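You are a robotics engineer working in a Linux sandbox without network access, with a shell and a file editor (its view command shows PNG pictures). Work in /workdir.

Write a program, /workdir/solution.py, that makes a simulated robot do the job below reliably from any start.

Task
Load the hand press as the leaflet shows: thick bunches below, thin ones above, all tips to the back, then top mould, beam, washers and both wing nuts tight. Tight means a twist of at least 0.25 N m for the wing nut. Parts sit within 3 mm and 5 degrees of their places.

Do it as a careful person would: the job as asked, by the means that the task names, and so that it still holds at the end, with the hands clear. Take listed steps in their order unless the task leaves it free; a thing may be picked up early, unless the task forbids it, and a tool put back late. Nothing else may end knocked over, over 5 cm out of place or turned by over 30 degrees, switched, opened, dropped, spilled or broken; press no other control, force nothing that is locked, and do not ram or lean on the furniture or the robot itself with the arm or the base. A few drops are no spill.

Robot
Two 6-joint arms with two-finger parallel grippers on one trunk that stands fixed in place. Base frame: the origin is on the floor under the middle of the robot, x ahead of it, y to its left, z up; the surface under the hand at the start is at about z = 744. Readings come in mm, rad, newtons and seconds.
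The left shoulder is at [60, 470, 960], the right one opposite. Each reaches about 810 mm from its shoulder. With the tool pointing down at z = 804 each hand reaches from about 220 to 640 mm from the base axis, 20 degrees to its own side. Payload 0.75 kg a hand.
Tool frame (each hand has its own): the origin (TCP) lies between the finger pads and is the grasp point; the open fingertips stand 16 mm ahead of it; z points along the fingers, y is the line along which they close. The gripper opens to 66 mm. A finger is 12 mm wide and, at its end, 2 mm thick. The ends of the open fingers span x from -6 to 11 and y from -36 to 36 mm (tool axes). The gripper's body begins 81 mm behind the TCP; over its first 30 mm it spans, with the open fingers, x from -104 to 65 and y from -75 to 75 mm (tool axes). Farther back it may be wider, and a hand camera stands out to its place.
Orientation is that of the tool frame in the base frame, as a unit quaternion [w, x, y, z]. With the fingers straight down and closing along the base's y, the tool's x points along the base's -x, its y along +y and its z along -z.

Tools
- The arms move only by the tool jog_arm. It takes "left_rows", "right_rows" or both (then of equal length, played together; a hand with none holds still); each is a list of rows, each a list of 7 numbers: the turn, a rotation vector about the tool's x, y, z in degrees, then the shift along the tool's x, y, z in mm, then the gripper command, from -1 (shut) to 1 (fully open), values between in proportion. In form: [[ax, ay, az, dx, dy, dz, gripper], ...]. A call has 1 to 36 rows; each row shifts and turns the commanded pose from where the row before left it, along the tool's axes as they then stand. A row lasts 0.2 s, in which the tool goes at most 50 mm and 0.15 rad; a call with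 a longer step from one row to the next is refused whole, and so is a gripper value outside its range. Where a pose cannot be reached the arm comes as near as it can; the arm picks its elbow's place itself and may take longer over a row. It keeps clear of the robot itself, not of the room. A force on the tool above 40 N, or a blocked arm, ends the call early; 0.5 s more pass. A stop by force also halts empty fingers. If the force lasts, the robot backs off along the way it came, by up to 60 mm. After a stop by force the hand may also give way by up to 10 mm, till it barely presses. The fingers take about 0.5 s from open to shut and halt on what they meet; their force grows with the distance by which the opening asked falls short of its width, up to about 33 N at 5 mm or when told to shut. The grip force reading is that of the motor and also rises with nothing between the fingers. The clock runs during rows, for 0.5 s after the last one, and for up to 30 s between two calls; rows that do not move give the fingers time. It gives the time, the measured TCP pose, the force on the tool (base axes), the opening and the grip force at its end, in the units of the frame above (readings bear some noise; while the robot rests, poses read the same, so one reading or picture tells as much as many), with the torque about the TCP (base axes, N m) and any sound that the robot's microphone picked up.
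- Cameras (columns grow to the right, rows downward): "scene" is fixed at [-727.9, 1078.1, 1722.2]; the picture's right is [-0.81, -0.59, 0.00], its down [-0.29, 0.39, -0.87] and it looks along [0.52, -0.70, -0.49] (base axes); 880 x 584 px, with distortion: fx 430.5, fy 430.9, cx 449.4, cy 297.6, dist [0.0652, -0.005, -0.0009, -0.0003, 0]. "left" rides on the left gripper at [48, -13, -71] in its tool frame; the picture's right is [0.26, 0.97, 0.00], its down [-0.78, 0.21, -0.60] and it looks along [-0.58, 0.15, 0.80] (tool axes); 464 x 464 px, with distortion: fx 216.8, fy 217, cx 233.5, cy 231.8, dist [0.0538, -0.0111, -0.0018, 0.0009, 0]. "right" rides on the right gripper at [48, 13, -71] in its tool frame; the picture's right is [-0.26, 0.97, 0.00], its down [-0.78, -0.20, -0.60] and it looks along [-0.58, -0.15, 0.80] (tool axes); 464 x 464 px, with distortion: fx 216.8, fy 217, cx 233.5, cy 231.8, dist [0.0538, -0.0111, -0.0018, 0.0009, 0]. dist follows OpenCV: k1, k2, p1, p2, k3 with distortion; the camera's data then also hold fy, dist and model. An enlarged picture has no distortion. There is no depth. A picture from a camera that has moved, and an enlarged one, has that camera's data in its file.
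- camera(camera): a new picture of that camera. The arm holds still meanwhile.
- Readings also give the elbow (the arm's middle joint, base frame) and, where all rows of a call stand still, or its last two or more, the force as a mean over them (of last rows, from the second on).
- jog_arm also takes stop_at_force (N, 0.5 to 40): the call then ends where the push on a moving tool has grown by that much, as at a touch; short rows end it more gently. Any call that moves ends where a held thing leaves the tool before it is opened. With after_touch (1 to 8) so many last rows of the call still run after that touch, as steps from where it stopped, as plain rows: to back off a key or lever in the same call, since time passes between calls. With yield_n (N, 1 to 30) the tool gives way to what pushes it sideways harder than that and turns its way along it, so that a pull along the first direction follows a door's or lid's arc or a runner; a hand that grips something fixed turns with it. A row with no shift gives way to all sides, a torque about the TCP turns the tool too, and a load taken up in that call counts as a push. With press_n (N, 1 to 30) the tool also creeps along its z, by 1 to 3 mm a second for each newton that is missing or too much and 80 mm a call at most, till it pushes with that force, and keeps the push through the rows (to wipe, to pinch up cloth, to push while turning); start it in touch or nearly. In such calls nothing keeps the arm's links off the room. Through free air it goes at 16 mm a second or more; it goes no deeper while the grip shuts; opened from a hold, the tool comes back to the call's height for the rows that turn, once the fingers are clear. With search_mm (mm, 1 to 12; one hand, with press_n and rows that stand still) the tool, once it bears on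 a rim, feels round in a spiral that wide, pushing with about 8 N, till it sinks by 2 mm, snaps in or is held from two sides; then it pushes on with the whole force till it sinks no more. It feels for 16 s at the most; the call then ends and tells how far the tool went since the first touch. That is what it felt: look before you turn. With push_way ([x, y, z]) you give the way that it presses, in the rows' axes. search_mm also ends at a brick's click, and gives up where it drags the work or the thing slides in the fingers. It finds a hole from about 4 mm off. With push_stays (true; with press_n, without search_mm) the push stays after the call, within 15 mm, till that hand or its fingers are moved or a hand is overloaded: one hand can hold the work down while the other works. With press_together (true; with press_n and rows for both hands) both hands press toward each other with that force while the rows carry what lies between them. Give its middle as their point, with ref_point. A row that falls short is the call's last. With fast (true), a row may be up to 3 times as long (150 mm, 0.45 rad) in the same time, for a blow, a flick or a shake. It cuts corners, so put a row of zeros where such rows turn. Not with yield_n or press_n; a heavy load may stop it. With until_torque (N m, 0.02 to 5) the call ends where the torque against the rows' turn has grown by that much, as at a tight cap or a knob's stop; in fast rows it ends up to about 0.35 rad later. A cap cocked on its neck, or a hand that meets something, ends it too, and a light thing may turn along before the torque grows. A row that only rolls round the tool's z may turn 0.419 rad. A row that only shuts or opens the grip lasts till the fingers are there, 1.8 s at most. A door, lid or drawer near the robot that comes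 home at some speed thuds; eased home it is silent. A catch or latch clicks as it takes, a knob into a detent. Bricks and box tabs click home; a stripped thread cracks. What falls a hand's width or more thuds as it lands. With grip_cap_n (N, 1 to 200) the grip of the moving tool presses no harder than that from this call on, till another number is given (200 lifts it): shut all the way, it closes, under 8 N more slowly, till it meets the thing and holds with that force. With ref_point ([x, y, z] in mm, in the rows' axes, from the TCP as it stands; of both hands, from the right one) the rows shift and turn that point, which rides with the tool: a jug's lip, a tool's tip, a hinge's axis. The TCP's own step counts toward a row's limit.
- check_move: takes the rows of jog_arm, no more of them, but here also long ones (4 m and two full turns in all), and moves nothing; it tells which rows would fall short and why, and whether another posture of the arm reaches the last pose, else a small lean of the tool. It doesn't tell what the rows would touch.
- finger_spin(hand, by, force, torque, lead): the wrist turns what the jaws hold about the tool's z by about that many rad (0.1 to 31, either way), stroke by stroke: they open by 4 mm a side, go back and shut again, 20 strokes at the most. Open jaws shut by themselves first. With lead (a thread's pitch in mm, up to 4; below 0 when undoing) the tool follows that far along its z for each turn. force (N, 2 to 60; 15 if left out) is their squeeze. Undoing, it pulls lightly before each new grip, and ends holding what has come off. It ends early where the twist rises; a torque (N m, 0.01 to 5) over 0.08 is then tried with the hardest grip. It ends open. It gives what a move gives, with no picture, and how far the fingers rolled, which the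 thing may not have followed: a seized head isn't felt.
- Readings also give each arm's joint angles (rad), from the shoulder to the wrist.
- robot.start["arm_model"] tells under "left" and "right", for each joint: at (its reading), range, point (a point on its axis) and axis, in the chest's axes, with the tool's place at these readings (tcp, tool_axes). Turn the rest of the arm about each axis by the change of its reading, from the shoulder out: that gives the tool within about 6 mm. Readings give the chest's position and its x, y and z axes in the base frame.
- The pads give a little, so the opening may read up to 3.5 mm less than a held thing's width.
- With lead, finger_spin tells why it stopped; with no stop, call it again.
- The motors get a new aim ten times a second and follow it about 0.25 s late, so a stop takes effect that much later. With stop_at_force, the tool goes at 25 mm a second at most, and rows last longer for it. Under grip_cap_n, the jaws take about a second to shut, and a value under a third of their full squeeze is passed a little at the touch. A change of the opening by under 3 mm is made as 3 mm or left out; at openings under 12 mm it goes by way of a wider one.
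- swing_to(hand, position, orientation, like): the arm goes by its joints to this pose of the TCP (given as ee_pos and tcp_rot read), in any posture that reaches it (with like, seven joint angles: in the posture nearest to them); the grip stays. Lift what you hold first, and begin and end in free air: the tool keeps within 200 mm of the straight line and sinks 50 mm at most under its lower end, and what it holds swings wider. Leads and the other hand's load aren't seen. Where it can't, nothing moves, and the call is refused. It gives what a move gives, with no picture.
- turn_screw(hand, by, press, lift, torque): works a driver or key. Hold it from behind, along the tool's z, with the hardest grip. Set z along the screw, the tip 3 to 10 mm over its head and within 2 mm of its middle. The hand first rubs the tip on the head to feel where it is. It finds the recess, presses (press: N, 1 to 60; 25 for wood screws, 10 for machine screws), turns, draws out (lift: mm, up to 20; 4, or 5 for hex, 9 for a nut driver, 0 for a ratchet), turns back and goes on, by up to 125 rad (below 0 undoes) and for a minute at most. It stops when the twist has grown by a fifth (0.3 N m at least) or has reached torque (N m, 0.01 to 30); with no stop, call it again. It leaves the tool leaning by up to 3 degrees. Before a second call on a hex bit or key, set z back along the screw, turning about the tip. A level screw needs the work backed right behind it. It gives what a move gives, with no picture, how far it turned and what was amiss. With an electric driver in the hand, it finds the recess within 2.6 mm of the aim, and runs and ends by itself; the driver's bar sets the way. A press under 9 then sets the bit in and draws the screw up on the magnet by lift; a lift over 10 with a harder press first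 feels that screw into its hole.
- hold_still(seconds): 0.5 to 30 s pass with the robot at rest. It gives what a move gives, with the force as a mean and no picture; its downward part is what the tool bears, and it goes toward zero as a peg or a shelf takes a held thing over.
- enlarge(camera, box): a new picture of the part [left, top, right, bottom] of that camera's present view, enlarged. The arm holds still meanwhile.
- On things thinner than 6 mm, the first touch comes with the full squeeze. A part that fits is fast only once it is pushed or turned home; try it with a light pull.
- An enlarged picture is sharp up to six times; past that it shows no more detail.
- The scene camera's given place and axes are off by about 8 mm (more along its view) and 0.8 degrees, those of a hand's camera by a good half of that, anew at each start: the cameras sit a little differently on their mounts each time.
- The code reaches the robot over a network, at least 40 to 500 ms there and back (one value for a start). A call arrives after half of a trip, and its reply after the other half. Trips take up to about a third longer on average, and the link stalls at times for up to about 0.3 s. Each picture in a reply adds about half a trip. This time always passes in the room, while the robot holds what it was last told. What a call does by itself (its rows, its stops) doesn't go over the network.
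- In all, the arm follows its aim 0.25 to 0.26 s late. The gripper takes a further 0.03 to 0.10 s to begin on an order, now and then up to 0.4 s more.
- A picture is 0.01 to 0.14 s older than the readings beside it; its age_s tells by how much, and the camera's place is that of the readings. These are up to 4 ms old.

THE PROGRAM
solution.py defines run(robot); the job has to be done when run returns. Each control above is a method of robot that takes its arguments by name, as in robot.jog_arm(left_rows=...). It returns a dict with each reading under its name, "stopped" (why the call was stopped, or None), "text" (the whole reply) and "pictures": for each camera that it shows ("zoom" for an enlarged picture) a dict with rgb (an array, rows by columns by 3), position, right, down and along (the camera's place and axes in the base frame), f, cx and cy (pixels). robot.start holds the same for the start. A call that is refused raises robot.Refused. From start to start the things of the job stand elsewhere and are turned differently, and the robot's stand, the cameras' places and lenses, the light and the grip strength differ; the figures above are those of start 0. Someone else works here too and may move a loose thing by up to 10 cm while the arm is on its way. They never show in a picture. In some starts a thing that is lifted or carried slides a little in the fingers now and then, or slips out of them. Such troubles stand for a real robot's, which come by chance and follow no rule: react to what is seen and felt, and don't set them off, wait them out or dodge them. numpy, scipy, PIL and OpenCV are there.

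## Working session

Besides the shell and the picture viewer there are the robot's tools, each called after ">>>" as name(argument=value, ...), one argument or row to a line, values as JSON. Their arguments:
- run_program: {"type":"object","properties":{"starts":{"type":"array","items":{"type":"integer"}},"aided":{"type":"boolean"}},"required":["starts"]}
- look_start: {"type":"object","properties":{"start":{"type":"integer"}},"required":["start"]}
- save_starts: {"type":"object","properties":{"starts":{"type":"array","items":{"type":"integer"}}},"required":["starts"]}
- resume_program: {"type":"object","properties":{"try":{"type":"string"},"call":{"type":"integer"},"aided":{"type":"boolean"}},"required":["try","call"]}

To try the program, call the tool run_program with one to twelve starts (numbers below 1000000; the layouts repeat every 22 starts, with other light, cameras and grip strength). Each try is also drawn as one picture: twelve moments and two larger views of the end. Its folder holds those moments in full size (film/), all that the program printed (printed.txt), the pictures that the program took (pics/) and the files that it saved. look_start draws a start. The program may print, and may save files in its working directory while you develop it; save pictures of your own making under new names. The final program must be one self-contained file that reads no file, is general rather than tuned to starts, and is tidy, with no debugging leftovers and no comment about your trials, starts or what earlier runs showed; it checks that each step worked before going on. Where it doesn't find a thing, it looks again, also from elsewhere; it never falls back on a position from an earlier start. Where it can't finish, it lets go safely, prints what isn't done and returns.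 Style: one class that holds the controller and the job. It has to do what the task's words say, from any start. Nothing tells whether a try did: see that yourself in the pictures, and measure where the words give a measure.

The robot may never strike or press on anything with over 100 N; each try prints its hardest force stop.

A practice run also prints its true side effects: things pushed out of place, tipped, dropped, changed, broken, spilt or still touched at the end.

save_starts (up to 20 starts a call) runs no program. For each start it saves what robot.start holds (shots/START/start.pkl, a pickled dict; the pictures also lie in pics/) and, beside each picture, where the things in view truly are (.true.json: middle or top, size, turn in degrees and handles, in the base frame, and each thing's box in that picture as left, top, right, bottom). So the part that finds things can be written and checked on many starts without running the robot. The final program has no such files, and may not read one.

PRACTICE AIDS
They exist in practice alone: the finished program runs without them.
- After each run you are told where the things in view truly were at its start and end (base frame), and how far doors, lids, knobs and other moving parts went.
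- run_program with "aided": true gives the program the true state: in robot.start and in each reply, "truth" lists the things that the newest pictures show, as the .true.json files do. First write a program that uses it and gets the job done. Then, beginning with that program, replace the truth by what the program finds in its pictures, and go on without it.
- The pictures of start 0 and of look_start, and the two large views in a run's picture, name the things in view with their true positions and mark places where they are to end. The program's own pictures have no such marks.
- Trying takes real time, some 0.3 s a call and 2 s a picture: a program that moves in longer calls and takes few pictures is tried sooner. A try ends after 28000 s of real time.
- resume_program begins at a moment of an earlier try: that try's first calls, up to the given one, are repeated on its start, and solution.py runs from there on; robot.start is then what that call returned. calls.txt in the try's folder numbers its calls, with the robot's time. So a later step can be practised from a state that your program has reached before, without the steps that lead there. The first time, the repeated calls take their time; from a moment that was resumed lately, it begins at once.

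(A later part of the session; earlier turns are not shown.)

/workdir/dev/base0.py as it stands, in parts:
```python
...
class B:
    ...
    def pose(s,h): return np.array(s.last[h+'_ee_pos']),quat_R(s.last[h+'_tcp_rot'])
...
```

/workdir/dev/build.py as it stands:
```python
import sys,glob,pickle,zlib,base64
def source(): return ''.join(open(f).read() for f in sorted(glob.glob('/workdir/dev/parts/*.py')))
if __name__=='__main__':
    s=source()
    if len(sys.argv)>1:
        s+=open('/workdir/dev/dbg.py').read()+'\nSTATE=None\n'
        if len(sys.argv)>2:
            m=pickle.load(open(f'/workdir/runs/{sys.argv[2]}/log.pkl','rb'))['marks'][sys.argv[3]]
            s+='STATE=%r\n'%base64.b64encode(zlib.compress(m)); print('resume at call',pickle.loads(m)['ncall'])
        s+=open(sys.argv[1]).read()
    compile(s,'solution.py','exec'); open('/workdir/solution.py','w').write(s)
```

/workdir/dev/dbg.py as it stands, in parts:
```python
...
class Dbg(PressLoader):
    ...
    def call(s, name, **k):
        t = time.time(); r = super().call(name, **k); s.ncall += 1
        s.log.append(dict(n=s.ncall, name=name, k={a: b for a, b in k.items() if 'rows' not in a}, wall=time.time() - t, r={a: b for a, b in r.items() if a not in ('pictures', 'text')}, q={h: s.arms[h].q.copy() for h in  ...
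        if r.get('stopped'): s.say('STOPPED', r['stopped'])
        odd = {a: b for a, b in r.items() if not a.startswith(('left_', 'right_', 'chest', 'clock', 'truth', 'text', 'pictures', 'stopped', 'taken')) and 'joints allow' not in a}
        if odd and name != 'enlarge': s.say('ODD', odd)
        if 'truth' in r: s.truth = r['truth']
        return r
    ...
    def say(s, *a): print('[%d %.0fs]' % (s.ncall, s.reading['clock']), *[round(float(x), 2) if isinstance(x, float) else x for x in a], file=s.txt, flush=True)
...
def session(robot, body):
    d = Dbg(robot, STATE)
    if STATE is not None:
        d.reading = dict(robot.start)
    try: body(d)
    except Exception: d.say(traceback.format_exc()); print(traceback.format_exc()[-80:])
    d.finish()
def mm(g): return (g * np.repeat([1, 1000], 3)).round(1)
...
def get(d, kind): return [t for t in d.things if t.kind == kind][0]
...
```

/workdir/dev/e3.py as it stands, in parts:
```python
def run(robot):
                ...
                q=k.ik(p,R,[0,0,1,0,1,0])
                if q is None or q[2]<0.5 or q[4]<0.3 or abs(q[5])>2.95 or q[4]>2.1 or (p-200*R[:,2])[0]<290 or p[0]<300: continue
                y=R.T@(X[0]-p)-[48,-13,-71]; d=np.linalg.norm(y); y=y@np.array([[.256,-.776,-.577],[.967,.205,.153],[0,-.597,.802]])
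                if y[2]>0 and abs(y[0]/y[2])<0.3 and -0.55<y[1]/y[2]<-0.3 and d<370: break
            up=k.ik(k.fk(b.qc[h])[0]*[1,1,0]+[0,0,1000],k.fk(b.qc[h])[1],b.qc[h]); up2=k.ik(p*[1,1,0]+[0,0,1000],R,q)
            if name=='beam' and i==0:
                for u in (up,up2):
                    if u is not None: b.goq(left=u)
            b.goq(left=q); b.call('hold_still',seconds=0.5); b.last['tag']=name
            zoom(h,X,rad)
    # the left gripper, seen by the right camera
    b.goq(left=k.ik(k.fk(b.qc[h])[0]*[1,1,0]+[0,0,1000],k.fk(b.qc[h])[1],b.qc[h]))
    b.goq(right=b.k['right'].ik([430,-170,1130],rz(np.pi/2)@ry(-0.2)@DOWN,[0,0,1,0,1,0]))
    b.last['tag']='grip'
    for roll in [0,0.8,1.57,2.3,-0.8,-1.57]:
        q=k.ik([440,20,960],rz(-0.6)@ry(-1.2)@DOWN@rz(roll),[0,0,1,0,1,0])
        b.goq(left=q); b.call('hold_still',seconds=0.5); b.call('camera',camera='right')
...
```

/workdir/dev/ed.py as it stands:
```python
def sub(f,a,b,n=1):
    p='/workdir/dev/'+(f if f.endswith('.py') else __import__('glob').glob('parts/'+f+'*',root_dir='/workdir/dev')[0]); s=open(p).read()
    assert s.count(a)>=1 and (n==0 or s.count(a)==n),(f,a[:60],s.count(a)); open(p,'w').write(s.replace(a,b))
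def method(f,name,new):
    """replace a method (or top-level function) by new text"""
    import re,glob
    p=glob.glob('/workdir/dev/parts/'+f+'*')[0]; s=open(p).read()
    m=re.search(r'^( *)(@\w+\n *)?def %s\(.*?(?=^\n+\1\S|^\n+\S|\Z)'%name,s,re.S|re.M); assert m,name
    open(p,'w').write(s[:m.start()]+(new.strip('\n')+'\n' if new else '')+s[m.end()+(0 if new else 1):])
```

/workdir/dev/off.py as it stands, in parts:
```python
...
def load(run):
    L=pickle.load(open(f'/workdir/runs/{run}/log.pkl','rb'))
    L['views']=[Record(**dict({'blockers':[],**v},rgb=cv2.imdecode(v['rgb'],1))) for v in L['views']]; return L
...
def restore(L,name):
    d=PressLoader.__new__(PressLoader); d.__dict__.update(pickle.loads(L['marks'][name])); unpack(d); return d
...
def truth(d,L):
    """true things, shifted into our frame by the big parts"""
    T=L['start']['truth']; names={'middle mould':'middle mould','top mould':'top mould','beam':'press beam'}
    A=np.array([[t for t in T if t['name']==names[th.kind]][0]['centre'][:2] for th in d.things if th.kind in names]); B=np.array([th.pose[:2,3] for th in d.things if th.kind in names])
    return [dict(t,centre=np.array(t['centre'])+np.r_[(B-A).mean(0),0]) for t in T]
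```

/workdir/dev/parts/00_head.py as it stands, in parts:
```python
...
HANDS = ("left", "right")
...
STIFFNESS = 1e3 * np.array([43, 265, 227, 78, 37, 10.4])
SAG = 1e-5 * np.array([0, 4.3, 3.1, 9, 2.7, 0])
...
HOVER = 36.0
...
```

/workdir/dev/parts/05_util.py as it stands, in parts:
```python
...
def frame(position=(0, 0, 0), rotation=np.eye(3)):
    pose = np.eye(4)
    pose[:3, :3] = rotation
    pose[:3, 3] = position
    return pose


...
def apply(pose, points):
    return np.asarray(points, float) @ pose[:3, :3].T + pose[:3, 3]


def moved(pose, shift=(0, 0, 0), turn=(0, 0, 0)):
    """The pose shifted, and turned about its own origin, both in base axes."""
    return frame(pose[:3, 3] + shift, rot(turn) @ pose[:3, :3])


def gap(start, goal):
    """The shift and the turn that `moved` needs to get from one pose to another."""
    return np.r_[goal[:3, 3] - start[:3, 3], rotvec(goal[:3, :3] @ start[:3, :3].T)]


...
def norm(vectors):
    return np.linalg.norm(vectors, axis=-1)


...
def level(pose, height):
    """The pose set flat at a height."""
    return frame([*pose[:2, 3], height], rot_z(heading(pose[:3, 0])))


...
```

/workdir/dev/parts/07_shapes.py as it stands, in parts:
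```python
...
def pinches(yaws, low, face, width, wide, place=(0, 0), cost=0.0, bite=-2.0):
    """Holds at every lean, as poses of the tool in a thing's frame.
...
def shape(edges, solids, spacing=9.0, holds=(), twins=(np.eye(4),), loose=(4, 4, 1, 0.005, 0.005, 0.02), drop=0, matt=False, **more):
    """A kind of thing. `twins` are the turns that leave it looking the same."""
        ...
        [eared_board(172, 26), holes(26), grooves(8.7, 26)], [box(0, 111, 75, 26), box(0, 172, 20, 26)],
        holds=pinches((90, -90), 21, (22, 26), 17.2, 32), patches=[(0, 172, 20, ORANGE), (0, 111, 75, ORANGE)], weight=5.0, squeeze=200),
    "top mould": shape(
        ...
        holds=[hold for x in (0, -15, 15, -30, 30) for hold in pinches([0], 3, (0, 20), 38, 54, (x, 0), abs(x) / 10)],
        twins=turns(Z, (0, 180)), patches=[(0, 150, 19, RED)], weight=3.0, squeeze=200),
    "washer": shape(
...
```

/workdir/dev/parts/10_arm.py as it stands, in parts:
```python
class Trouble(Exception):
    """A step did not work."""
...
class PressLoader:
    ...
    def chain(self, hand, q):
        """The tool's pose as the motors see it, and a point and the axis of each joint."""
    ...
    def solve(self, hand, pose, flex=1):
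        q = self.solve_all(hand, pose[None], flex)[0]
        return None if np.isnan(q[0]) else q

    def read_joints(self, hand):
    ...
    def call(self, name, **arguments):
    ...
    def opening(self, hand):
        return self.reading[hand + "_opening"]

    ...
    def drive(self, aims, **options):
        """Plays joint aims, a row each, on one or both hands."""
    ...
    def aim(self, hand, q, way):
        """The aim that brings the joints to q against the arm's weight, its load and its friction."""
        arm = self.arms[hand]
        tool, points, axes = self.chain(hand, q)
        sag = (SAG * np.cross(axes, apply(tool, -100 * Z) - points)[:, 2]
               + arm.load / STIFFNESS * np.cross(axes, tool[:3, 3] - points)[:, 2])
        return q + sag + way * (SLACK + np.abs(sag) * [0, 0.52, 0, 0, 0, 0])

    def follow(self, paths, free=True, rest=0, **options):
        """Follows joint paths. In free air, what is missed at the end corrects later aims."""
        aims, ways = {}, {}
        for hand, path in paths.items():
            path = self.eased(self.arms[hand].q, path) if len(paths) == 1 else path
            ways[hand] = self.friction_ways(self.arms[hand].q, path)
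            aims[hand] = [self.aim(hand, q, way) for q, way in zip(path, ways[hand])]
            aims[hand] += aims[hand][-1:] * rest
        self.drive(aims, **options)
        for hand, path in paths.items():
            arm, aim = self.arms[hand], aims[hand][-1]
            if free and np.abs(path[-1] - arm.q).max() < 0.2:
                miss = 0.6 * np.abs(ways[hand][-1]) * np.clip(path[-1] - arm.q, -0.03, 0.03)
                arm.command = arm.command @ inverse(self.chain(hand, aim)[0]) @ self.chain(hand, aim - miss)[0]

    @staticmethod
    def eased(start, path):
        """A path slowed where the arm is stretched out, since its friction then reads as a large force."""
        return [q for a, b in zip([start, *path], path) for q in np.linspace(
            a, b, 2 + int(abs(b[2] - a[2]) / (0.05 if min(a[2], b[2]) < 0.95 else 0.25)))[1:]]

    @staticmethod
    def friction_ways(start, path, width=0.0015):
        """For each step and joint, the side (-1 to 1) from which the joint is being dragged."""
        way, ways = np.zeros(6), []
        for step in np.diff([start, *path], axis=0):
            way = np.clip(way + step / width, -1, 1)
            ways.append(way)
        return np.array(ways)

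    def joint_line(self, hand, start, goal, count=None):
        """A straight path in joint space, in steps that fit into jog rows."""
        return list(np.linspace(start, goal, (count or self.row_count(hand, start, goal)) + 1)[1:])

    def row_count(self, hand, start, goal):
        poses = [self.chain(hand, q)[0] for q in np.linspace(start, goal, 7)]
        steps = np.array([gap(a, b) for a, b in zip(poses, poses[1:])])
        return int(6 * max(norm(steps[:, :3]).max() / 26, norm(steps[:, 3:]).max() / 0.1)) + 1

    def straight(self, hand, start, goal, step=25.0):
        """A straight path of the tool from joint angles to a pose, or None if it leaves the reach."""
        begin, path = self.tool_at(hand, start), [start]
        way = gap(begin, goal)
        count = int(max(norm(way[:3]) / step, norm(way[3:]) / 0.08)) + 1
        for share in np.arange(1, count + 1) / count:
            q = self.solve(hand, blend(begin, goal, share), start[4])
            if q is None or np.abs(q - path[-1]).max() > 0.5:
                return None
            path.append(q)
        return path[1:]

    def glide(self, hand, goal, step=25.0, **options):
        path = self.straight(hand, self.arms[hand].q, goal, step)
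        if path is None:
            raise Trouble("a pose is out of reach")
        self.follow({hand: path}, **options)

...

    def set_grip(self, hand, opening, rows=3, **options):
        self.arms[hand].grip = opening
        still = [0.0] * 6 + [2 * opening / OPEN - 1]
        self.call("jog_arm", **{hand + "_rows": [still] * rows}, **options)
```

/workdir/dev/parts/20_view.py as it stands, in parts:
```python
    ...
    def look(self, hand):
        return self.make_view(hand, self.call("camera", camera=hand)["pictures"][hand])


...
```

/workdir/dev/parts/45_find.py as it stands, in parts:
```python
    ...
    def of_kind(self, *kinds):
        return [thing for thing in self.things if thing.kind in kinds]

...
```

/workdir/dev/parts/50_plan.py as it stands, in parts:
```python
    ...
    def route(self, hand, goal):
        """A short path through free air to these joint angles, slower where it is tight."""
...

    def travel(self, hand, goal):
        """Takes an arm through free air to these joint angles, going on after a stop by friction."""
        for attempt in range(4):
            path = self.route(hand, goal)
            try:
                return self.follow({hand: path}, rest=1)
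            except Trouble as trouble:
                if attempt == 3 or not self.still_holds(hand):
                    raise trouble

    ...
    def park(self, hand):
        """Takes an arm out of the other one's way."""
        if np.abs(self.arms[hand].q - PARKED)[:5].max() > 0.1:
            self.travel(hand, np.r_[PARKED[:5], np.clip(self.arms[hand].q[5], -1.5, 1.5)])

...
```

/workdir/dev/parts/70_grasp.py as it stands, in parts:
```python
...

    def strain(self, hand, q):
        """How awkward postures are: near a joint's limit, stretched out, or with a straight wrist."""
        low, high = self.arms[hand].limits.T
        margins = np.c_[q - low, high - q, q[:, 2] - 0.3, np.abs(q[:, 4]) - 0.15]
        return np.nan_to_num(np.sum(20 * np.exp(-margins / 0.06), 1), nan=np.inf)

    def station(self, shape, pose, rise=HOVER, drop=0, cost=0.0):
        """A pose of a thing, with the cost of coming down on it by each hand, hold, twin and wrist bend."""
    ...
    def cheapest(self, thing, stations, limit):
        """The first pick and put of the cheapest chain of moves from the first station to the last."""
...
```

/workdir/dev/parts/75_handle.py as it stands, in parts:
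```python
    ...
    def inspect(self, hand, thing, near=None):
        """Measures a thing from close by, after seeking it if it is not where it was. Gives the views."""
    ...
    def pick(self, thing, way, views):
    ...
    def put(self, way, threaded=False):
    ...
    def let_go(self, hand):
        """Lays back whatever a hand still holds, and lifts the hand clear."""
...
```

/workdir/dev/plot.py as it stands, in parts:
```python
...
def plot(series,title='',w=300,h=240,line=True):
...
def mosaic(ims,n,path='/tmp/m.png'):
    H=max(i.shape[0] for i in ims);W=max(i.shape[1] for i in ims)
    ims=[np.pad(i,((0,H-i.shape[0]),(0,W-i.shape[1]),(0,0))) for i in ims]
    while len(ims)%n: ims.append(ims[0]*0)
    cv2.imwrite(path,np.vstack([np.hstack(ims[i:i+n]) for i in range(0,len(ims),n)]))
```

```bash
cd /workdir/dev; sed -i "s/'stopped', 'taken'))/'stop', 'taken'))/" dbg.py; sed -i 's#/log.txt | sed#/log.txt | grep -v "stops so far" | sed#; s#s/-0 /0 /g#s/-0 /0 /g; s/ \\(the readings.*//; s/; the commanded.*//; s/the force on the tool passed its limit//#' lg; cat > fl.py <<'E'
from off import *
L=load(sys.argv[1]); d=restore(L,list(L['marks'])[0]); h=sys.argv[2]
for e in L['log']:
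    if int(sys.argv[3])<=e['n']<=int(sys.argv[4]) and h+'_ee_pos' in e['r']:
        r=e['r']; print(e['n'],e['name'][:4],np.array(r[h+'_ee_pos']),'F',np.array(r[h+'_wrist_force']),'T',np.array(r[h+'_ft_torque']),'o',r[h+'_opening'],'q',e['q'][h][[1,2,4]],'cmd',mm(gap(d.chain(h,e['q'][h])[0],e['cmd'][h]))[:3])
E
python3 fl.py 020_start4 left 53 58; python3 fl.py 020_start1 left 66 70;  python3 fl.py 020_start1 left 84 89; ./lg 020_start9 'TROUBLE|RESULT|MARK|over \[|tried|shut|plan' | head -70
```

```text
53 jog_ [534.2  74.5 910.4] F [-19.9  20.5  -6.4] T [-0.21 -0.26 -0.12] o 17.1 q [0.86 0.77 1.27] cmd [ 5.2 -3.  17.7]
54 jog_ [534.3  73.4 899. ] F [ 1.  -2.2  2.9] T [0.2  0.24 0.14] o 17.1 q [0.87 0.79 1.24] cmd [ 4.1 -1.3 12.2]
56 jog_ [540.   73.4 880.4] F [-1.4  0.9  2.1] T [0.04 0.09 0.06] o 17.1 q [0.86 0.88 1.13] cmd [ -1.1  -4.3 -55.6]
57 jog_ [533.8  74.6 875.6] F [-16.7  17.4  -3.5] T [-0.2  -0.23 -0.14] o 17.1 q [0.85 0.92 1.11] cmd [-197.9  -31.7  -56.6]
58 jog_ [531.9  73.8 878.1] F [-14.2  16.7  -0.2] T [-0.19 -0.24 -0.12] o 0.0 q [0.83 0.95 1.08] cmd [-196.   -30.9  -59.1]
66 jog_ [646.7 462.3 784. ] F [-0.4 -0.3  4.4] T [-0.1   0.28  0.03] o 42.0 q [0.97 0.94 1.12] cmd [3.2 1.3 6.6]
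67 jog_ [647.7 463.5 767.6] F [4.2 0.2 3.9] T [-0.08  0.27  0.05] o 42.0 q [1.   0.94 1.09] cmd [ 2.3 -0.3  6.9]
68 jog_ [647.7 463.2 767.4] F [8.5 0.5 3.3] T [0.11 0.47 0.03] o 25.7 q [1.   0.94 1.09] cmd [2.8 0.3 6.9]
69 jog_ [640.9 463.5 770.8] F [ 4.3 -0.1 -0.9] T [-0.06  0.23  0.01] o 25.7 q [0.99 0.94 1.13] cmd [20. -1. 74.]
70 jog_ [644.4 463.5 795.7] F [ 14.9  -0.6 -11.9] T [ 0.12 -0.12 -0.03] o 25.7 q [0.95 0.93 1.17] cmd [16.  -0.1 49.4]
84 jog_ [646.7 463.  769.3] F [ 7.  -0.7  4.8] T [-0.23  0.43  0.02] o 25.7 q [0.99 0.94 1.1 ] cmd [ 4.5 -1.2  8.1]
85 jog_ [650.1 462.2 809.3] F [ 23.8  -0.8 -10.6] T [0.16 0.08 0.02] o 25.7 q [0.93 0.92 1.16] cmd [10.7  0.3 36.9]
86 jog_ [639.4 460.6 819. ] F [-5.8  0.1 -2. ] T [0.16 0.19 0.  ] o 25.7 q [0.9  0.96 1.19] cmd [-186.5 -356.8  122.3]
87 jog_ [626.5 461.5 820.5] F [-8.8  0.2 -1.9] T [0.14 0.17 0.02] o 25.7 q [0.89 0.96 1.26] cmd [-175.6 -357.3  122.8]
88 jog_ [617.6 458.1 823.5] F [ 2.2 -0.4 -1.9] T [ 0.09  0.2  -0.01] o 25.7 q [0.88 0.97 1.29] cmd [-168.6 -354.8  120. ]
89 jog_ [442.4 102.8 922.3] F [-8.8  8.1 -3.3] T [ 0.07 -0.11  0.01] o 25.7 q [0.76 0.87 1.61] cmd [ 2.5 -2.3 17.7]
[32] MARK surveyed
[32] MARK middle mould0
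[36] plan left 14.71 True
[42] shut 17.2 32.7
[54] over [0.1 -0.4 2.9 0 -1.2 -0.6]
[55] tried [-0.3 1 -14.7 9.1 2.2 -1.2]
[62] RESULT 0.99 [0.5 -1 0.7 1.3 0.8 -1.1]
[62] MARK top mould0
[64] plan left 14.64 True
[70] shut 25.6 33.3
[89] over [-1.6 -0.2 1.3 0.8 2.3 -1.3]
[90] tried [-0.7 1 -11.2 0.4 -3.8 3.5]
[97] RESULT 0.99 [0.1 -1.2 -0.3 2 4.3 3.5]
[97] MARK beam0
[99] plan left 21.71 True
[105] shut 37.4 33.4
[120] over [0.5 0 3.4 -0.5 -0.2 3.7]
[121] tried [2 0.1 -0.3 -13.2 -6 4.3]
[130] over [-0.6 1.5 -0.2 3.2 4.1 -1.2]
[131] tried [0.1 1.8 -7.6 -0.9 -3.1 5.9]
[138] RESULT 0.87 [5.2 3.3 3.3 16 3.3 -3139.7]
[138] MARK washer-131.0
[140] plan left 16.84 True
[145] shut 26.9 33.0
[160] over [0 -0.2 2.7 -2.3 0.3 -1.7]
[161] tried [1.2 -0.1 -0.9 -7.5 -10 -1.3]
[170] over [0.1 0.3 1.7 0.4 0.1 7.3]
[171] tried [1.7 0 -2.1 -5.5 -4.8 8.8]
[176] over [0.2 -0.2 1.7 -2.5 -3.8 2.6]
[177] tried [1.7 0.1 -2.5 -4.6 -6.7 0.4]
[186] over [0.9 -0.3 2.6 0.9 -2.9 0.7]
[187] tried [1.7 -0.3 -1.7 -3.7 -7.9 2.4]
[193] over [0.4 0.2 2.7 0.6 -1.3 -2.6]
[194] tried [2.5 -1.4 -0.3 -9.4 -13.3 3]
[198] TROUBLE the washer does not go onto the rods
[210] plan left 16.93 True
[215] shut 28.8 33.2
[227] over [0.5 -0.1 2.4 -1.6 -1 3]
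[228] tried [2.5 -1.6 -1.7 -8.7 -10.5 3.7]
[237] over [-0.1 0.6 3.1 0.4 1.4 2.2]
[238] tried [2.7 -0.9 -3.8 -7.7 -15 6.3]
[247] over [0.5 -0.1 2 -3 -0.9 -1.1]
[248] tried [1.8 -0.4 -4 -3.9 -7.8 0.6]
[255] RESULT 0.87 [1.1 -0.8 7.9 -21.9 21.9 3141.3]
[255] MARK washer131.0
[257] plan left 20.22 True
[263] shut 26.7 32.9
[279] over [-0.1 0.2 3.3 -3.9 -3.6 1.2]
[280] tried [-0.5 -2.4 -0.9 -17.7 -7.6 3.2]
[288] over [0.4 0 2.8 4.5 0.1 -1.3]
[289] tried [1 -0.3 -2.1 -8.2 -7.6 5.8]
[298] over [-0.4 0.5 0.1 0.9 -0.1 1.5]
[299] tried [0.6 -0.8 -1.8 -6.5 -5 4.2]
[305] over [0.1 0.4 2.9 3.7 -1.5 -1.1]
[306] tried [1.2 -0.7 -2.1 -7.6 -9.1 0.5]
[315] over [0.7 -0.8 3.5 -4.5 0 0.3]
[316] tried [0.8 0.1 -2.8 -9.1 -8.4 1.3]
[320] TROUBLE the washer does not go onto the rods
[334] plan left 20.22 True
[339] shut 28.8 33.5
[360] over [0.1 -1.2 7 -1.3 -1.2 -3.6]
[361] tried [1.3 -1.1 -2.5 -13 -8.6 1.3]
[370] over [-0.4 -0.2 3 0.2 0.1 0.2]
[371] tried [2.3 -2.3 -1.2 -12.3 -11.1 1]
[375] TROUBLE a pose is out of reach
[389] plan left 20.22 True
[394] shut 26.9 33.0
[418] over [-0.2 0.8 0.2 2.7 -0.7 -5]
[419] tried [1.2 -0.4 -2.3 -11.2 -4.5 -0.7]
[426] over [0 -0.1 3.1 1.6 1.6 1.9]
```

```bash
cd /workdir/dev; cat > vw.py <<'E'
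"""vw.py run size cols n1 n2 ... : pictures by call number"""
from off import *
L=load(sys.argv[1]); sz=int(sys.argv[2]); W={v.n:v for v in L['views']}; ims=[]
for a in sys.argv[4:]:
    lo,hi=map(int,(a.split('-')*2)[:2]) if '-' in a else (int(a),int(a))
    for n in W:
        if lo<=n<=hi: im=cv2.resize(W[n].rgb[...,::-1],(sz,sz),interpolation=cv2.INTER_AREA); cv2.putText(im,str(n),(3,14),0,.5,(0,255,255),1); ims.append(im)
mosaic(ims,int(sys.argv[3]))
E
python3 vw.py 020_start9 360 5 118-124 132 138 148-166; ./lg 020_start9 | awk -F'[][]' '$2>=105 && $2<=172'; python3 fl.py 020_start9 left 130 135;  python3 fl.py 020_start9 left 160 161
```

```text
[105] shut 37.4 33.4
[110] hold 0.94 48 [-3.1 0 -1.7 3.5 11.4 -0.7] [0.4 1.1 0.5 4 16.3 1.6]
[110] anchor [-0.4 1.5 -0.2 -1.2 0 -1.1]
[113] watch 0.97 65 [-0.1 -2.4 0.9 4.5 5.9 -5.6] [0.5 0.5 0.4 4.6 4.9 6.6] anchor [-0.51 0.61 1.27]
[116] watch 1.0 48 [0.1 -0.1 -0.4 1.5 3.2 2.8] [0.6 0.7 0.7 6.4 7.7 4.4] anchor [-0.99 1.43 0.78]
[120] over [0.5 0 3.4 -0.5 -0.2 3.7]
[121] tried [2 0.1 -0.3 -13.2 -6 4.3]
[122] watch 0.98 45 [0 0.2 -0.1 2.4 2.8 -1.3] [0.6 0.7 0.7 6.4 7.8 4.4] anchor [-1.21 1.65 1.01]
[124] hold 0.9 47 [-1.7 -0.3 -0.2 5.5 -1.5 -3.5] [0.4 1.1 0.4 3.9 16.1 1.5]
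[124] anchor [-0.6 1.4 0 0.6 0 -0.8]
[125] watch 0.96 48 [1.2 -1.6 -0.1 11.2 -0.9 3.7] [0.6 0.7 0.7 6.3 7.7 4.5] anchor [-0.19 1.33 1.04]
[130] over [-0.6 1.5 -0.2 3.2 4.1 -1.2]
[131] tried [0.1 1.8 -7.6 -0.9 -3.1 5.9]
[132] watch 1.0 45 [-1.4 -0.8 1 2.7 8.4 0.4] [0.6 0.7 0.8 6.7 8 4.3] anchor [-1.15 1.4 0.88]
[133] at put 0 [0.1 1 7.4 -3.3 -1.2 3.8] [14.94 -0.65]
[138] RESULT 0.87 [5.2 3.3 3.3 16 3.3 -3139.7]
[138] [([481.0, 58.0, 846.0], -86.0, 0)]
[138] MARK washer-131.0
[140] inspect washer 1.0 37 [-0.3 -0.46 0.91]
[140] plan left 16.84 True
[142] hover 1.0 28 [0.28 0.18 -0.64] [5.87 0.6]
[144] at grasp [-0.67 0.4 -0.79 0 0 -0.01]
[145] shut 26.9 33.0
[148] hold 1.0 16 [0.3 -0.2 0 4.5 -8.5 -0.1] [0.4 0.8 1.7 53.3 18.3 19.9]
[148] anchor [-0.3 1.3 -0.1 1.5 2.2 -1.3]
[152] watch 1.0 9 [0.3 -2.6 -0.5 0.3 -4.3 0] [0.8 0.4 0.6 9.9 9.5 10] anchor [0.47 -2.06 0.26]
[156] watch 1.0 19 [-0.6 0.7 0.3 -0.6 -3.1 -0] [0.5 0.8 0.6 7.4 8.3 10] anchor [-0.01 0.15 0.21]
[160] over [0 -0.2 2.7 -2.3 0.3 -1.7]
[161] tried [1.2 -0.1 -0.9 -7.5 -10 -1.3]
[162] watch 0.38 6 [1.8 -0.2 1.8 13.6 -4 -12.9] [0.5 0.8 0.6 9.6 9.8 10] anchor [1.64 0.04 0.92]
[164] hold 1.0 17 [-1.1 1.2 0.4 -34 43.4 9.3] [0.4 0.8 1.7 50.1 18.3 19.8]
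[164] anchor [0.3 1.4 -0.1 0.6 3.9 -1.4]
[165] watch 0.38 6 [0.8 -0.5 -0.5 -3.2 1.7 0] [0.5 0.8 0.6 9.3 9.6 10] anchor [0.76 0.01 0.38]
[170] over [0.1 0.3 1.7 0.4 0.1 7.3]
[171] tried [1.7 0 -2.1 -5.5 -4.8 8.8]
[172] watch 0.88 14 [-0.5 -1.1 0.5 -16.4 11 15.9] [0.5 0.8 0.6 7.7 8.8 10] anchor [0.63 -0.21 0.39]
130 jog_ [478.9  60.9 881.6] F [ 17.5 -14.8  -2.6] T [ 0.27  0.16 -0.1 ] o 37.4 q [0.77 1.01 1.17] cmd [ 3.4 -6.3 27.9]
131 jog_ [479.7  61.3 874.1] F [2.  0.2 2.9] T [ 0.27  0.24 -0.06] o 37.4 q [0.77 1.03 1.14] cmd [ 1.9 -5.9  8. ]
133 jog_ [481.3  61.4 854. ] F [-3.3  5.5 13.3] T [ 0.5   0.31 -0.16] o 37.4 q [0.79 1.06 1.08] cmd [ 3.  -4.6  0.9]
134 jog_ [481.4  59.5 847. ] F [-4.   4.7  2.7] T [ 0.12 -0.01 -0.07] o 54.4 q [0.8  1.07 1.06] cmd [ 2.9 -2.6  8. ]
135 jog_ [481.4  59.3 883.2] F [ 2.3 -2.2 -7.2] T [-0.22 -0.19  0.06] o 54.4 q [0.77 1.   1.17] cmd [ 4.1 -4.  28.4]
160 jog_ [472.2 193.8 878.6] F [ 2.2 -0.4 -1.1] T [-0.21 -0.17  0.09] o 26.9 q [0.52 1.45 1.09] cmd [ 2.9 -2.  12. ]
161 jog_ [473.4 194.1 874.9] F [ 2.3 -1.  15.9] T [ 0.19  0.33 -0.19] o 26.7 q [0.52 1.46 1.06] cmd [ 0.3 -1.5 -4.4]
```

View /tmp/m.png

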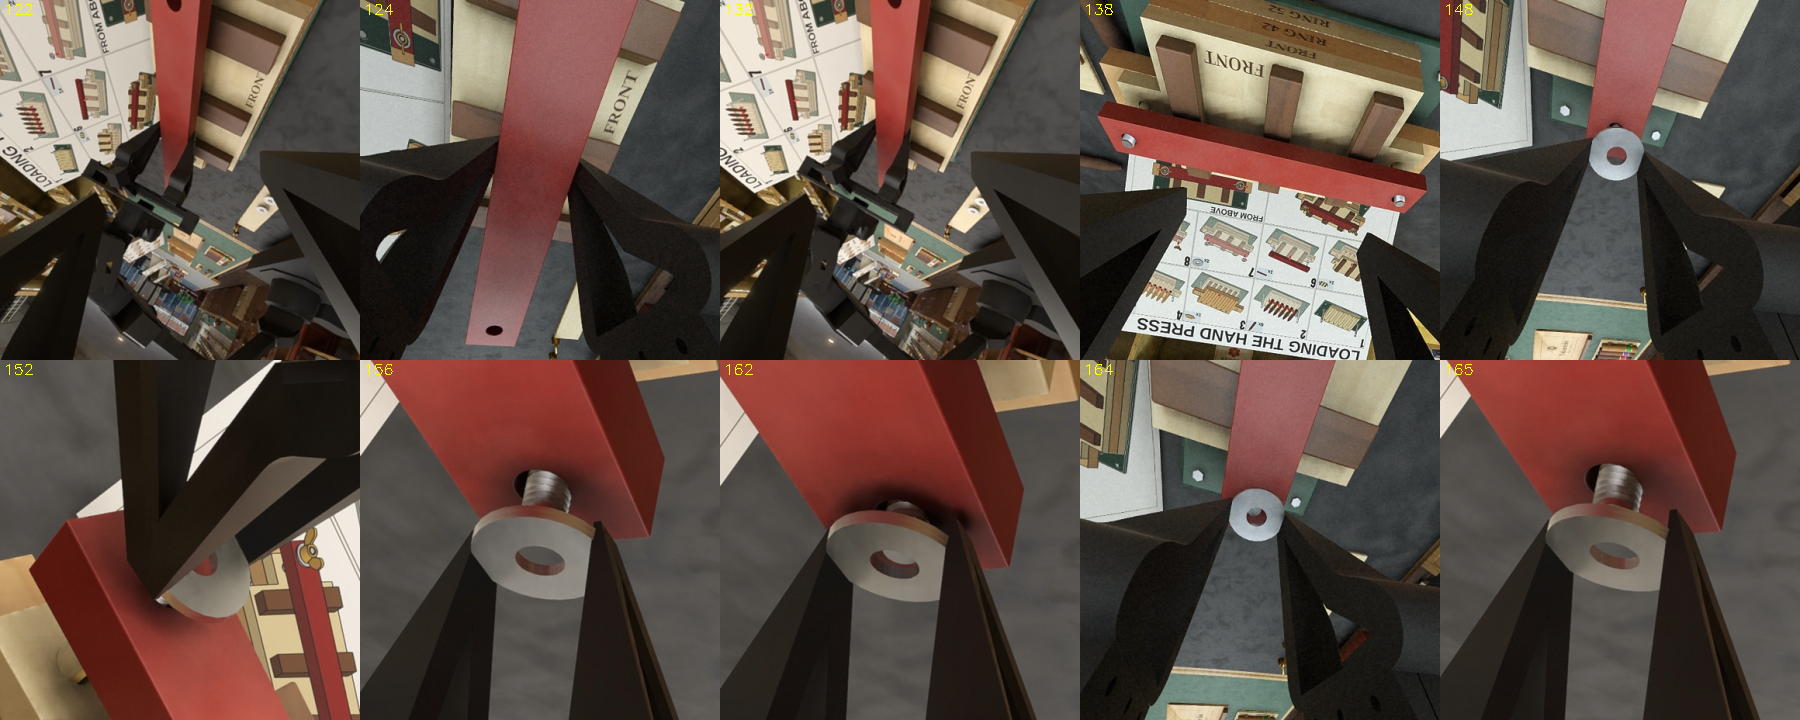

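```bash
cd /workdir/dev; ./lg 020_start9 'watch|hold' | head -8; cat > c19.py <<'E'
from off import *
S=[[],[],[],[]]
for run in ('020_start1','020_start9','020_start4','019_start7'):
    L=load(run); d=restore(L,'surveyed')
    for e in L['log']:
        for h in HANDS:
            r=e['r']
            if e['name']!='jog_arm': continue
            T,p,x=d.chain(h,e['q'][h]); J=np.vstack([np.cross(x,T[:3,3]-p).T/1000,x.T]); tau=J.T@np.r_[r[h+'_wrist_force'],r[h+'_ft_torque']]
            lev=-np.cross(x,apply(T,-100*Z)-p)[:,2]; ld=r[h+'_grasp_force']>25
            k=0 if not ld else 1 if r[h+'_opening']<18 else 2 if r[h+'_opening']<26 else 3 if r[h+'_opening']>36 else 0
            S[k].append(np.r_[lev,tau,-J[2]])
S=[np.array(s) for s in S]
mosaic([plot([(s[:,j if j in(1,2,3,4) else 1],s[:,6+j]) for s in S],'tau%d'%j,450,330,False) for j in range(6)],3)
E
python3 c19.py
```

```text
[45] hold 0.91 61 [0.2 0.4 -1 0.2 2.5 2.7] [0.7 0.3 0.3 2.2 3.4 2.7]
[49] watch 0.97 204 [0.1 0.2 -0.5 1.6 -0.6 -0.8] [0.4 0.4 0.4 1.4 1.9 1.7] anchor [0.03 -0.02 0.71]
[51] watch 0.95 186 [0 0.1 0.1 1.5 -1.9 -2.3] [0.5 0.5 0.5 2.1 2.2 1.8] anchor [-0.07 0.07 0.13]
[56] watch 0.92 172 [-0.1 0 0.2 -2 0.7 3.4] [0.5 0.5 0.5 2.3 2.4 1.9] anchor [-0.14 0.26 0.24]
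[73] hold 0.94 30 [0.3 0 0.1 1.2 5.2 -3.8] [0.8 0.3 0.3 2.6 6.2 2.7]
[80] watch 0.94 127 [-0.6 1 0 2.1 -5.1 1.4] [0.4 0.4 0.4 1.6 2.1 1.9] anchor [-0.93 0.67 1.41]
[84] watch 0.95 108 [0.3 0.8 -0.7 1.6 1.1 -1.6] [0.5 0.5 0.4 1.9 2.2 1.9] anchor [-0.75 0.93 0.43]
[91] watch 0.94 99 [1.1 0.8 0 4.1 -3.2 -2.8] [0.5 0.5 0.5 2.2 2.4 1.9] anchor [-0.53 0.75 0.86]
```

View /tmp/m.png

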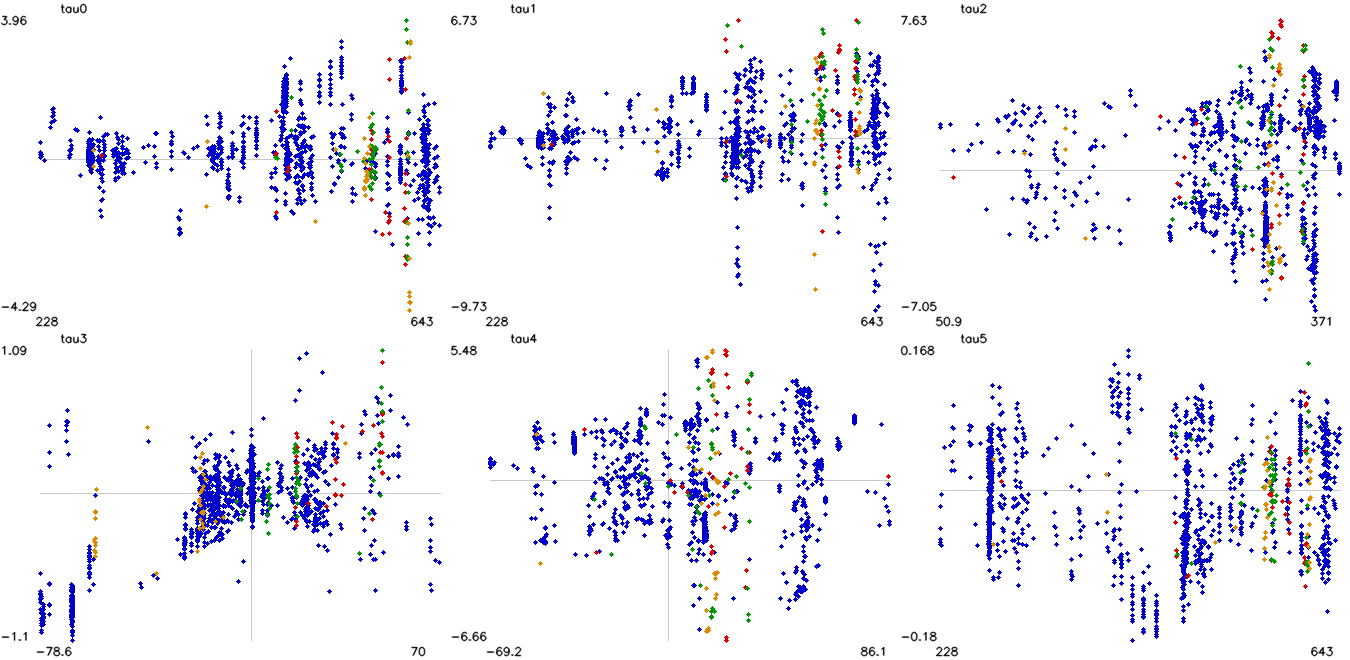

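```bash
cd /workdir/dev; cat > c19.py <<'E'
from off import *
S=[[],[],[],[]]
for run in ('020_start1','020_start9','020_start4','019_start7'):
    L=load(run); d=restore(L,'surveyed'); last={}
    for e in L['log']:
        for h in HANDS:
            r=e['r']
            if e['name']!='jog_arm' or r['stopped']: continue
            q=e['q'][h]; mv=h in last and np.abs(q-last[h]).max()>.002; last[h]=q
            if not mv: continue
            T,p,x=d.chain(h,q); J=np.cross(x,p[3]-p).T/1000; F=np.array(r[h+'_wrist_force']); tau=J.T@F
            lag=np.linalg.solve(np.vstack([np.cross(x, T[:3, 3] - p).T, x.T]), gap(T, e['cmd'][h]))
            lev=-np.cross(x,apply(T,-100*Z)-p)[:,2]; ld=r[h+'_grasp_force']>25
            k=0 if not ld else 1 if r[h+'_opening']<18 else 2 if r[h+'_opening']<26 else 3 if r[h+'_opening']>36 else 0
            S[k].append(np.r_[lev,tau,(lag+SAG*lev)*1000,q,norm(F)])
S=[np.array(s) for s in S]
P=lambda i,j,t: plot([(s[:,i],s[:,j]) for s in S],t,450,330,False)
mosaic([P(1,7,'tau1/lev'),P(2,8,'tau2/lev'),P(20,24,'F/q2'),P(13,7,'tau1/lag'),P(14,8,'tau2/lag'),P(7,8,'t1/t2')],3)
E
python3 c19.py
```

```text
(no output)
```

View /tmp/m.png

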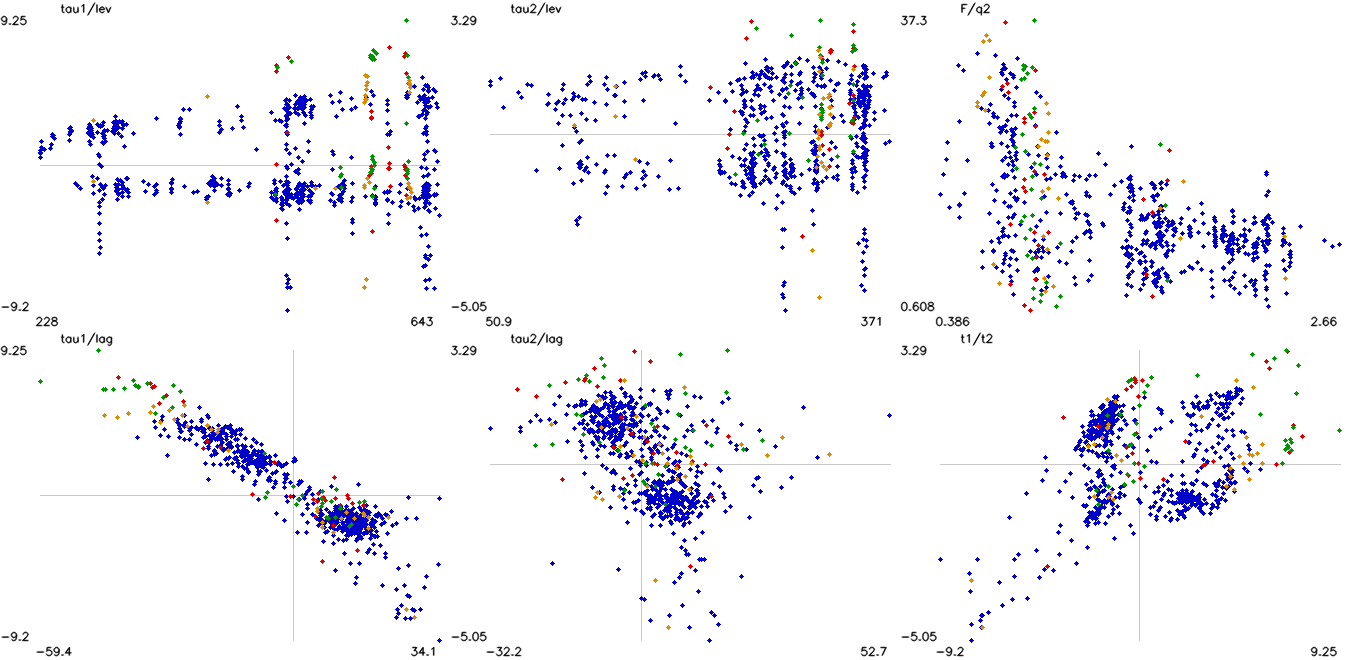

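```bash
cd /workdir/dev
python3 - <<'E'
from ed import *
sub('10','path = self.eased(self.arms[hand].q, path) if','path = self.eased(self.arms[hand], path) if')
method('10','eased','''
    @staticmethod
    def eased(arm, path):
        """A path on which a stretched arm goes slowly and does not move shoulder and elbow against each other.

        Their friction together would read as a force that stops the arm, so the rising one goes first.
        """
        steps = [arm.q]
        for a, b in zip([arm.q, *path], path):
            for q in np.linspace(a, b, 2 + int(abs(b[2] - a[2]) / (0.05 if min(a[2], b[2]) < 0.95 + 0.05 * arm.load else 0.25)))[1:]:
                step = (q - steps[-1]) * (0, 1, 1, 0, 0, 0)
                if step[1] * step[2] < 0 and q[2] < (0.85 + 0.05 * arm.load if step[2] > 0 else 0.72):
                    steps += [np.where(step > 0, steps[-1], q)] * 2 + [q]
                steps.append(q)
        return steps[1:]
''')
sub('10','''            way = np.clip(way + step / width, -1, 1)
''','''            way = np.clip(way + step / width, -1, 1)
            if step[1:3].any():
                way[1:3] *= step[1:3] != 0
''')
method('10','glide','''
    def persist(self, hand, find_path, **options):
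        """Follows a path, and finds it anew after a stop by the joints' friction."""
        for attempt in range(4):
            path = find_path()
            try:
                return self.follow({hand: path}, **options)
            except Trouble as trouble:
                if attempt == 3 or not self.still_holds(hand):
                    raise trouble

    def still_holds(self, hand):
        arm = self.arms[hand]
        return not arm.held or self.opening(hand) > 0.6 * arm.way.hold.width

    def glide(self, hand, goal, step=25.0, **options):
        self.persist(hand, lambda: self.straight(hand, self.arms[hand].q, goal, step), **options)
''')
sub('10','''from joint angles to a pose, or None if it leaves the reach."""''','''from joint angles to a pose."""''')
sub('10','''                return None
            path.append(q)''','''                raise Trouble("a pose is out of reach")
            path.append(q)''')
method('50','travel','''
    def travel(self, hand, goal):
        self.persist(hand, lambda: self.route(hand, goal), rest=1)
''')
method('50','still_holds','')
method('70','strain','''
    def strain(self, hand, q):
        """How awkward postures are: near a joint's limit, stretched out, or with a straight wrist."""
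        low, high = self.arms[hand].limits.T
        margins = np.c_[q - low, high - q, q[:, 2] - 0.38, np.abs(q[:, 4]) - 0.15]
        return np.nan_to_num(np.sum(20 * np.exp(-margins / 0.06), 1) + 4 * np.maximum(1.1 - q[:, 2], 0) ** 2, nan=np.inf)
''')
sub('07','weight=3.0','weight=1.5'); sub('07','weight=5.0','weight=4.7',2)
sub('10','''    def set_grip(''','''    def bear(self, hand, wrenches, **options):
        """Leans on what the tool touches with each force (N) and torque (N mm) in turn, a row each."""
        q = self.arms[hand].q
        tool, points, axes = self.chain(hand, q)
        torques = wrenches @ np.vstack([np.cross(axes, tool[:3, 3] - points).T, axes.T]) / STIFFNESS
        self.drive({hand: [self.aim(hand, q, np.clip(lean / 0.003, -1, 1)) + lean for lean in torques]}, **options)

    def set_grip(''')
E
cat > t9.py <<'E'
def trial(d,th,hold,tag,back=None):
    th.shape.holds=[hold]
    try:
        views=d.inspect('left',th)
        m=d.cheapest(th,[d.station(th.shape,th.pose),d.station(th.shape,th.pose if back is None else back,HOVER,8)],100)
        if not m: return d.say(tag,'no way')
        d.pick(th,m.pick,views); o=d.opening('left'); name={'beam':'press beam'}.get(th.kind,th.kind)
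        d.look('left'); a=[t['tilt'] for t in d.truth if name in t['name']]
        for k in range(2): d.glide('left',moved(d.tool('left'),50*Z)); d.glide('left',moved(d.tool('left'),-50*Z))
        d.call('hold_still',seconds=10); d.look('left'); d.say('TRIAL',tag,'open',o,d.opening('left'),'tilt',a,[t['tilt'] for t in d.truth if name in t['name']])
        d.put(m.pick if back is None else m.put)
    except Trouble as t:
        d.say('TRIAL',tag,t); d.let_go('left')
def body(d):
    d.park('right')
    for x,l in ((60,9),(100,9),(60,15),(100,15),(130,16)): trial(d,d.beam,pinches([0],3,(0,20),38,54,(-x,0))[l],f'beam {x} {7*l-63}')
    for p,l in (((0,-25),9),((0,-25),14),((0,-45),14),((85,0),9),((85,0),13)): trial(d,d.top,pinches([90],20,(20,34),25.5,42,p)[l],f'top {p} {7*l-63}')
    w=d.of_kind('washer')[0]
    trial(d,w,pinches([0],-6,(0,2),30,40)[16],'washer peg 49',frame((450,260,d.table)))
    for l in (9,11,13,14,16): 
        w.pose=level(w.pose,d.table); trial(d,w,pinches([0],-2,(0,2),30,40,bite=-12)[l],f'washer flat {7*l-63}')
def run(robot): session(robot,body)
E
python3 build.py t9.py 020_start4 surveyed
```

```text
resume at call 32
```

>>> resume_program(
  try="020_start4",
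  call=32,
  aided=true,
)

```text
start 4: the program ran to its end; ended at 555 s after 290 calls; force stops 1, the hardest at 48 N; side effects: none; picture: runs/021_start4/film.png
truly, at the start (base frame, mm): middle mould middle [345.0, 57.0, 749.0], turned -84.0 degrees; top mould middle [542.0, 510.0, 752.0], turned -84.0 degrees; press beam middle [382.0, 485.0, 745.0], turned -87.0 degrees; thick bunch middle [558.0, -164.0, 754.0], turned 6.0 degrees; thick bunch middle [570.0, -103.0, 746.0], turned 174.0 degrees; thick bunch middle [604.0, -417.0, 746.0], turned -158.0 degrees; thick bunch middle [569.0, -272.0, 754.0], turned 6.0 degrees; thick bunch middle [573.0, -308.0, 754.0], turned 6.0 degrees; thick bunch middle [577.0, -343.0, 754.0], turned -174.0 degrees; thin bunch middle [393.0, -470.0, 744.0], turned -46.0 degrees; thin bunch middle [364.0, -217.0, 752.0], turned 2.0 degrees; thin bunch middle [365.0, -253.0, 752.0], turned 2.0 degrees; thin bunch middle [366.0, -289.0, 752.0], turned -178.0 degrees; thin bunch middle [394.0, -127.0, 744.0], turned 176.0 degrees; thin bunch middle [368.0, -361.0, 752.0], turned 2.0 degrees; press washer middle [294.0, 384.0, 753.0], turned -85.0 degrees
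truly, at the end (base frame, mm): middle mould middle [345.0, 57.0, 749.0], turned -84.0 degrees; top mould middle [540.0, 510.0, 752.0], turned -85.0 degrees; press beam middle [376.0, 478.0, 745.0], turned -89.0 degrees; thick bunch middle [558.0, -164.0, 754.0], turned 6.0 degrees; thick bunch middle [570.0, -103.0, 746.0], turned 174.0 degrees; thick bunch middle [604.0, -417.0, 746.0], turned -158.0 degrees; thick bunch middle [569.0, -272.0, 754.0], turned 6.0 degrees; thick bunch middle [573.0, -308.0, 754.0], turned 6.0 degrees; thick bunch middle [577.0, -343.0, 754.0], turned -174.0 degrees; thin bunch middle [393.0, -470.0, 744.0], turned -46.0 degrees; thin bunch middle [364.0, -217.0, 752.0], turned 2.0 degrees; thin bunch middle [365.0, -253.0, 752.0], turned 2.0 degrees; thin bunch middle [366.0, -289.0, 752.0], turned -178.0 degrees; thin bunch middle [394.0, -127.0, 744.0], turned 176.0 degrees; thin bunch middle [368.0, -361.0, 752.0], turned 2.0 degrees; press washer middle [294.0, 383.0, 753.0], turned -85.0 degrees
```

```bash
cd /workdir/dev; ./lg 021_start4 'TRIAL|STOP|Error|hold '
```

```text
[49] TRIAL beam 60 0 open 37.4 37.4 tilt [0] [1]
[51] hold 1.0 63 [-4.7 -0.1 -1.4 28 -1.5 -5.4] [0.5 1.7 0.5 2.8 16.5 1.3]
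[74] TRIAL beam 100 0 open 37.4 37.4 tilt [0] [1]
[76] hold 0.88 71 [0.7 1.2 -0.3 -10.6 -6.2 -7.7] [0.4 0.3 0.4 1.9 15.8 1.3]
[95] TRIAL beam 60 42 open 37.4 37.4 tilt [1] [1]
[97] hold 0.78 51 [-0.9 -0.4 -0.9 10.5 -8.5 -5.9] [0.4 0.3 0.4 1.5 11.1 1.3]
[123] TRIAL beam 130 49 open 37.8 37.8 tilt [7] [7]
[125] hold 0.65 53 [2.8 5.6 -2.4 -52.7 28.1 5.4] [0.4 1.7 0.4 1.8 10.5 3]
[131] STOPPED stopped in row 1 (left hand):  at 48 N
[148] TRIAL top (0, -25) 0 open 25.5 25.5 tilt [0] [0]
[150] hold 0.92 47 [-0.6 -0.2 0.3 0.9 -1.1 1.2] [0.3 0.3 0.3 2.3 3.1 1.7]
[173] TRIAL top (85, 0) 0 open 25.5 25.5 tilt [1] [1]
[175] hold 0.95 40 [-0.7 -0.5 1.3 9.4 0 1.2] [0.5 0.3 0.4 2.8 4.7 3]
[196] TRIAL top (85, 0) 28 open 25.5 25.5 tilt [1] [3]
[198] hold 0.98 46 [2.2 -0.9 4.2 18.3 -3.1 -10.9] [0.6 0.3 0.4 2.5 3.9 3.2]
[223] TRIAL washer flat 0 open 28.7 28.7 tilt [0] [0]
[225] hold 0.47 8 [1.3 -0.7 -2.4 -23 29.1 18.8] [1 0.5 1.8 18.4 58.6 20]
[248] TRIAL washer flat 14 open 28.7 28.7 tilt [0] [0]
[250] hold 0.71 12 [-0.2 -0.2 -0.1 0.5 -54 -0.3] [0.4 1.2 1.6 42.7 16.9 20]
[269] TRIAL washer flat 28 open 28.7 28.7 tilt [0] [0]
[271] hold 1.0 16 [-0.5 -0.2 0.5 2.4 -7 -1.1] [0.9 1.4 1.2 20.9 19.2 20]
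[292] TRIAL washer flat 35 open 28.7 28.7 tilt [0] [0]
[294] hold 1.0 17 [-1.9 0.2 2.8 -9.6 -25.7 -13.8] [1 1.4 1 18.6 17.4 20]
[315] TRIAL washer flat 49 open 26.9 26.9 tilt [0] [0]
[317] hold 1.0 15 [0.1 -0.2 0 4.7 24.5 -4.9] [0.4 1.9 0.6 15.6 16.2 19.9]
```

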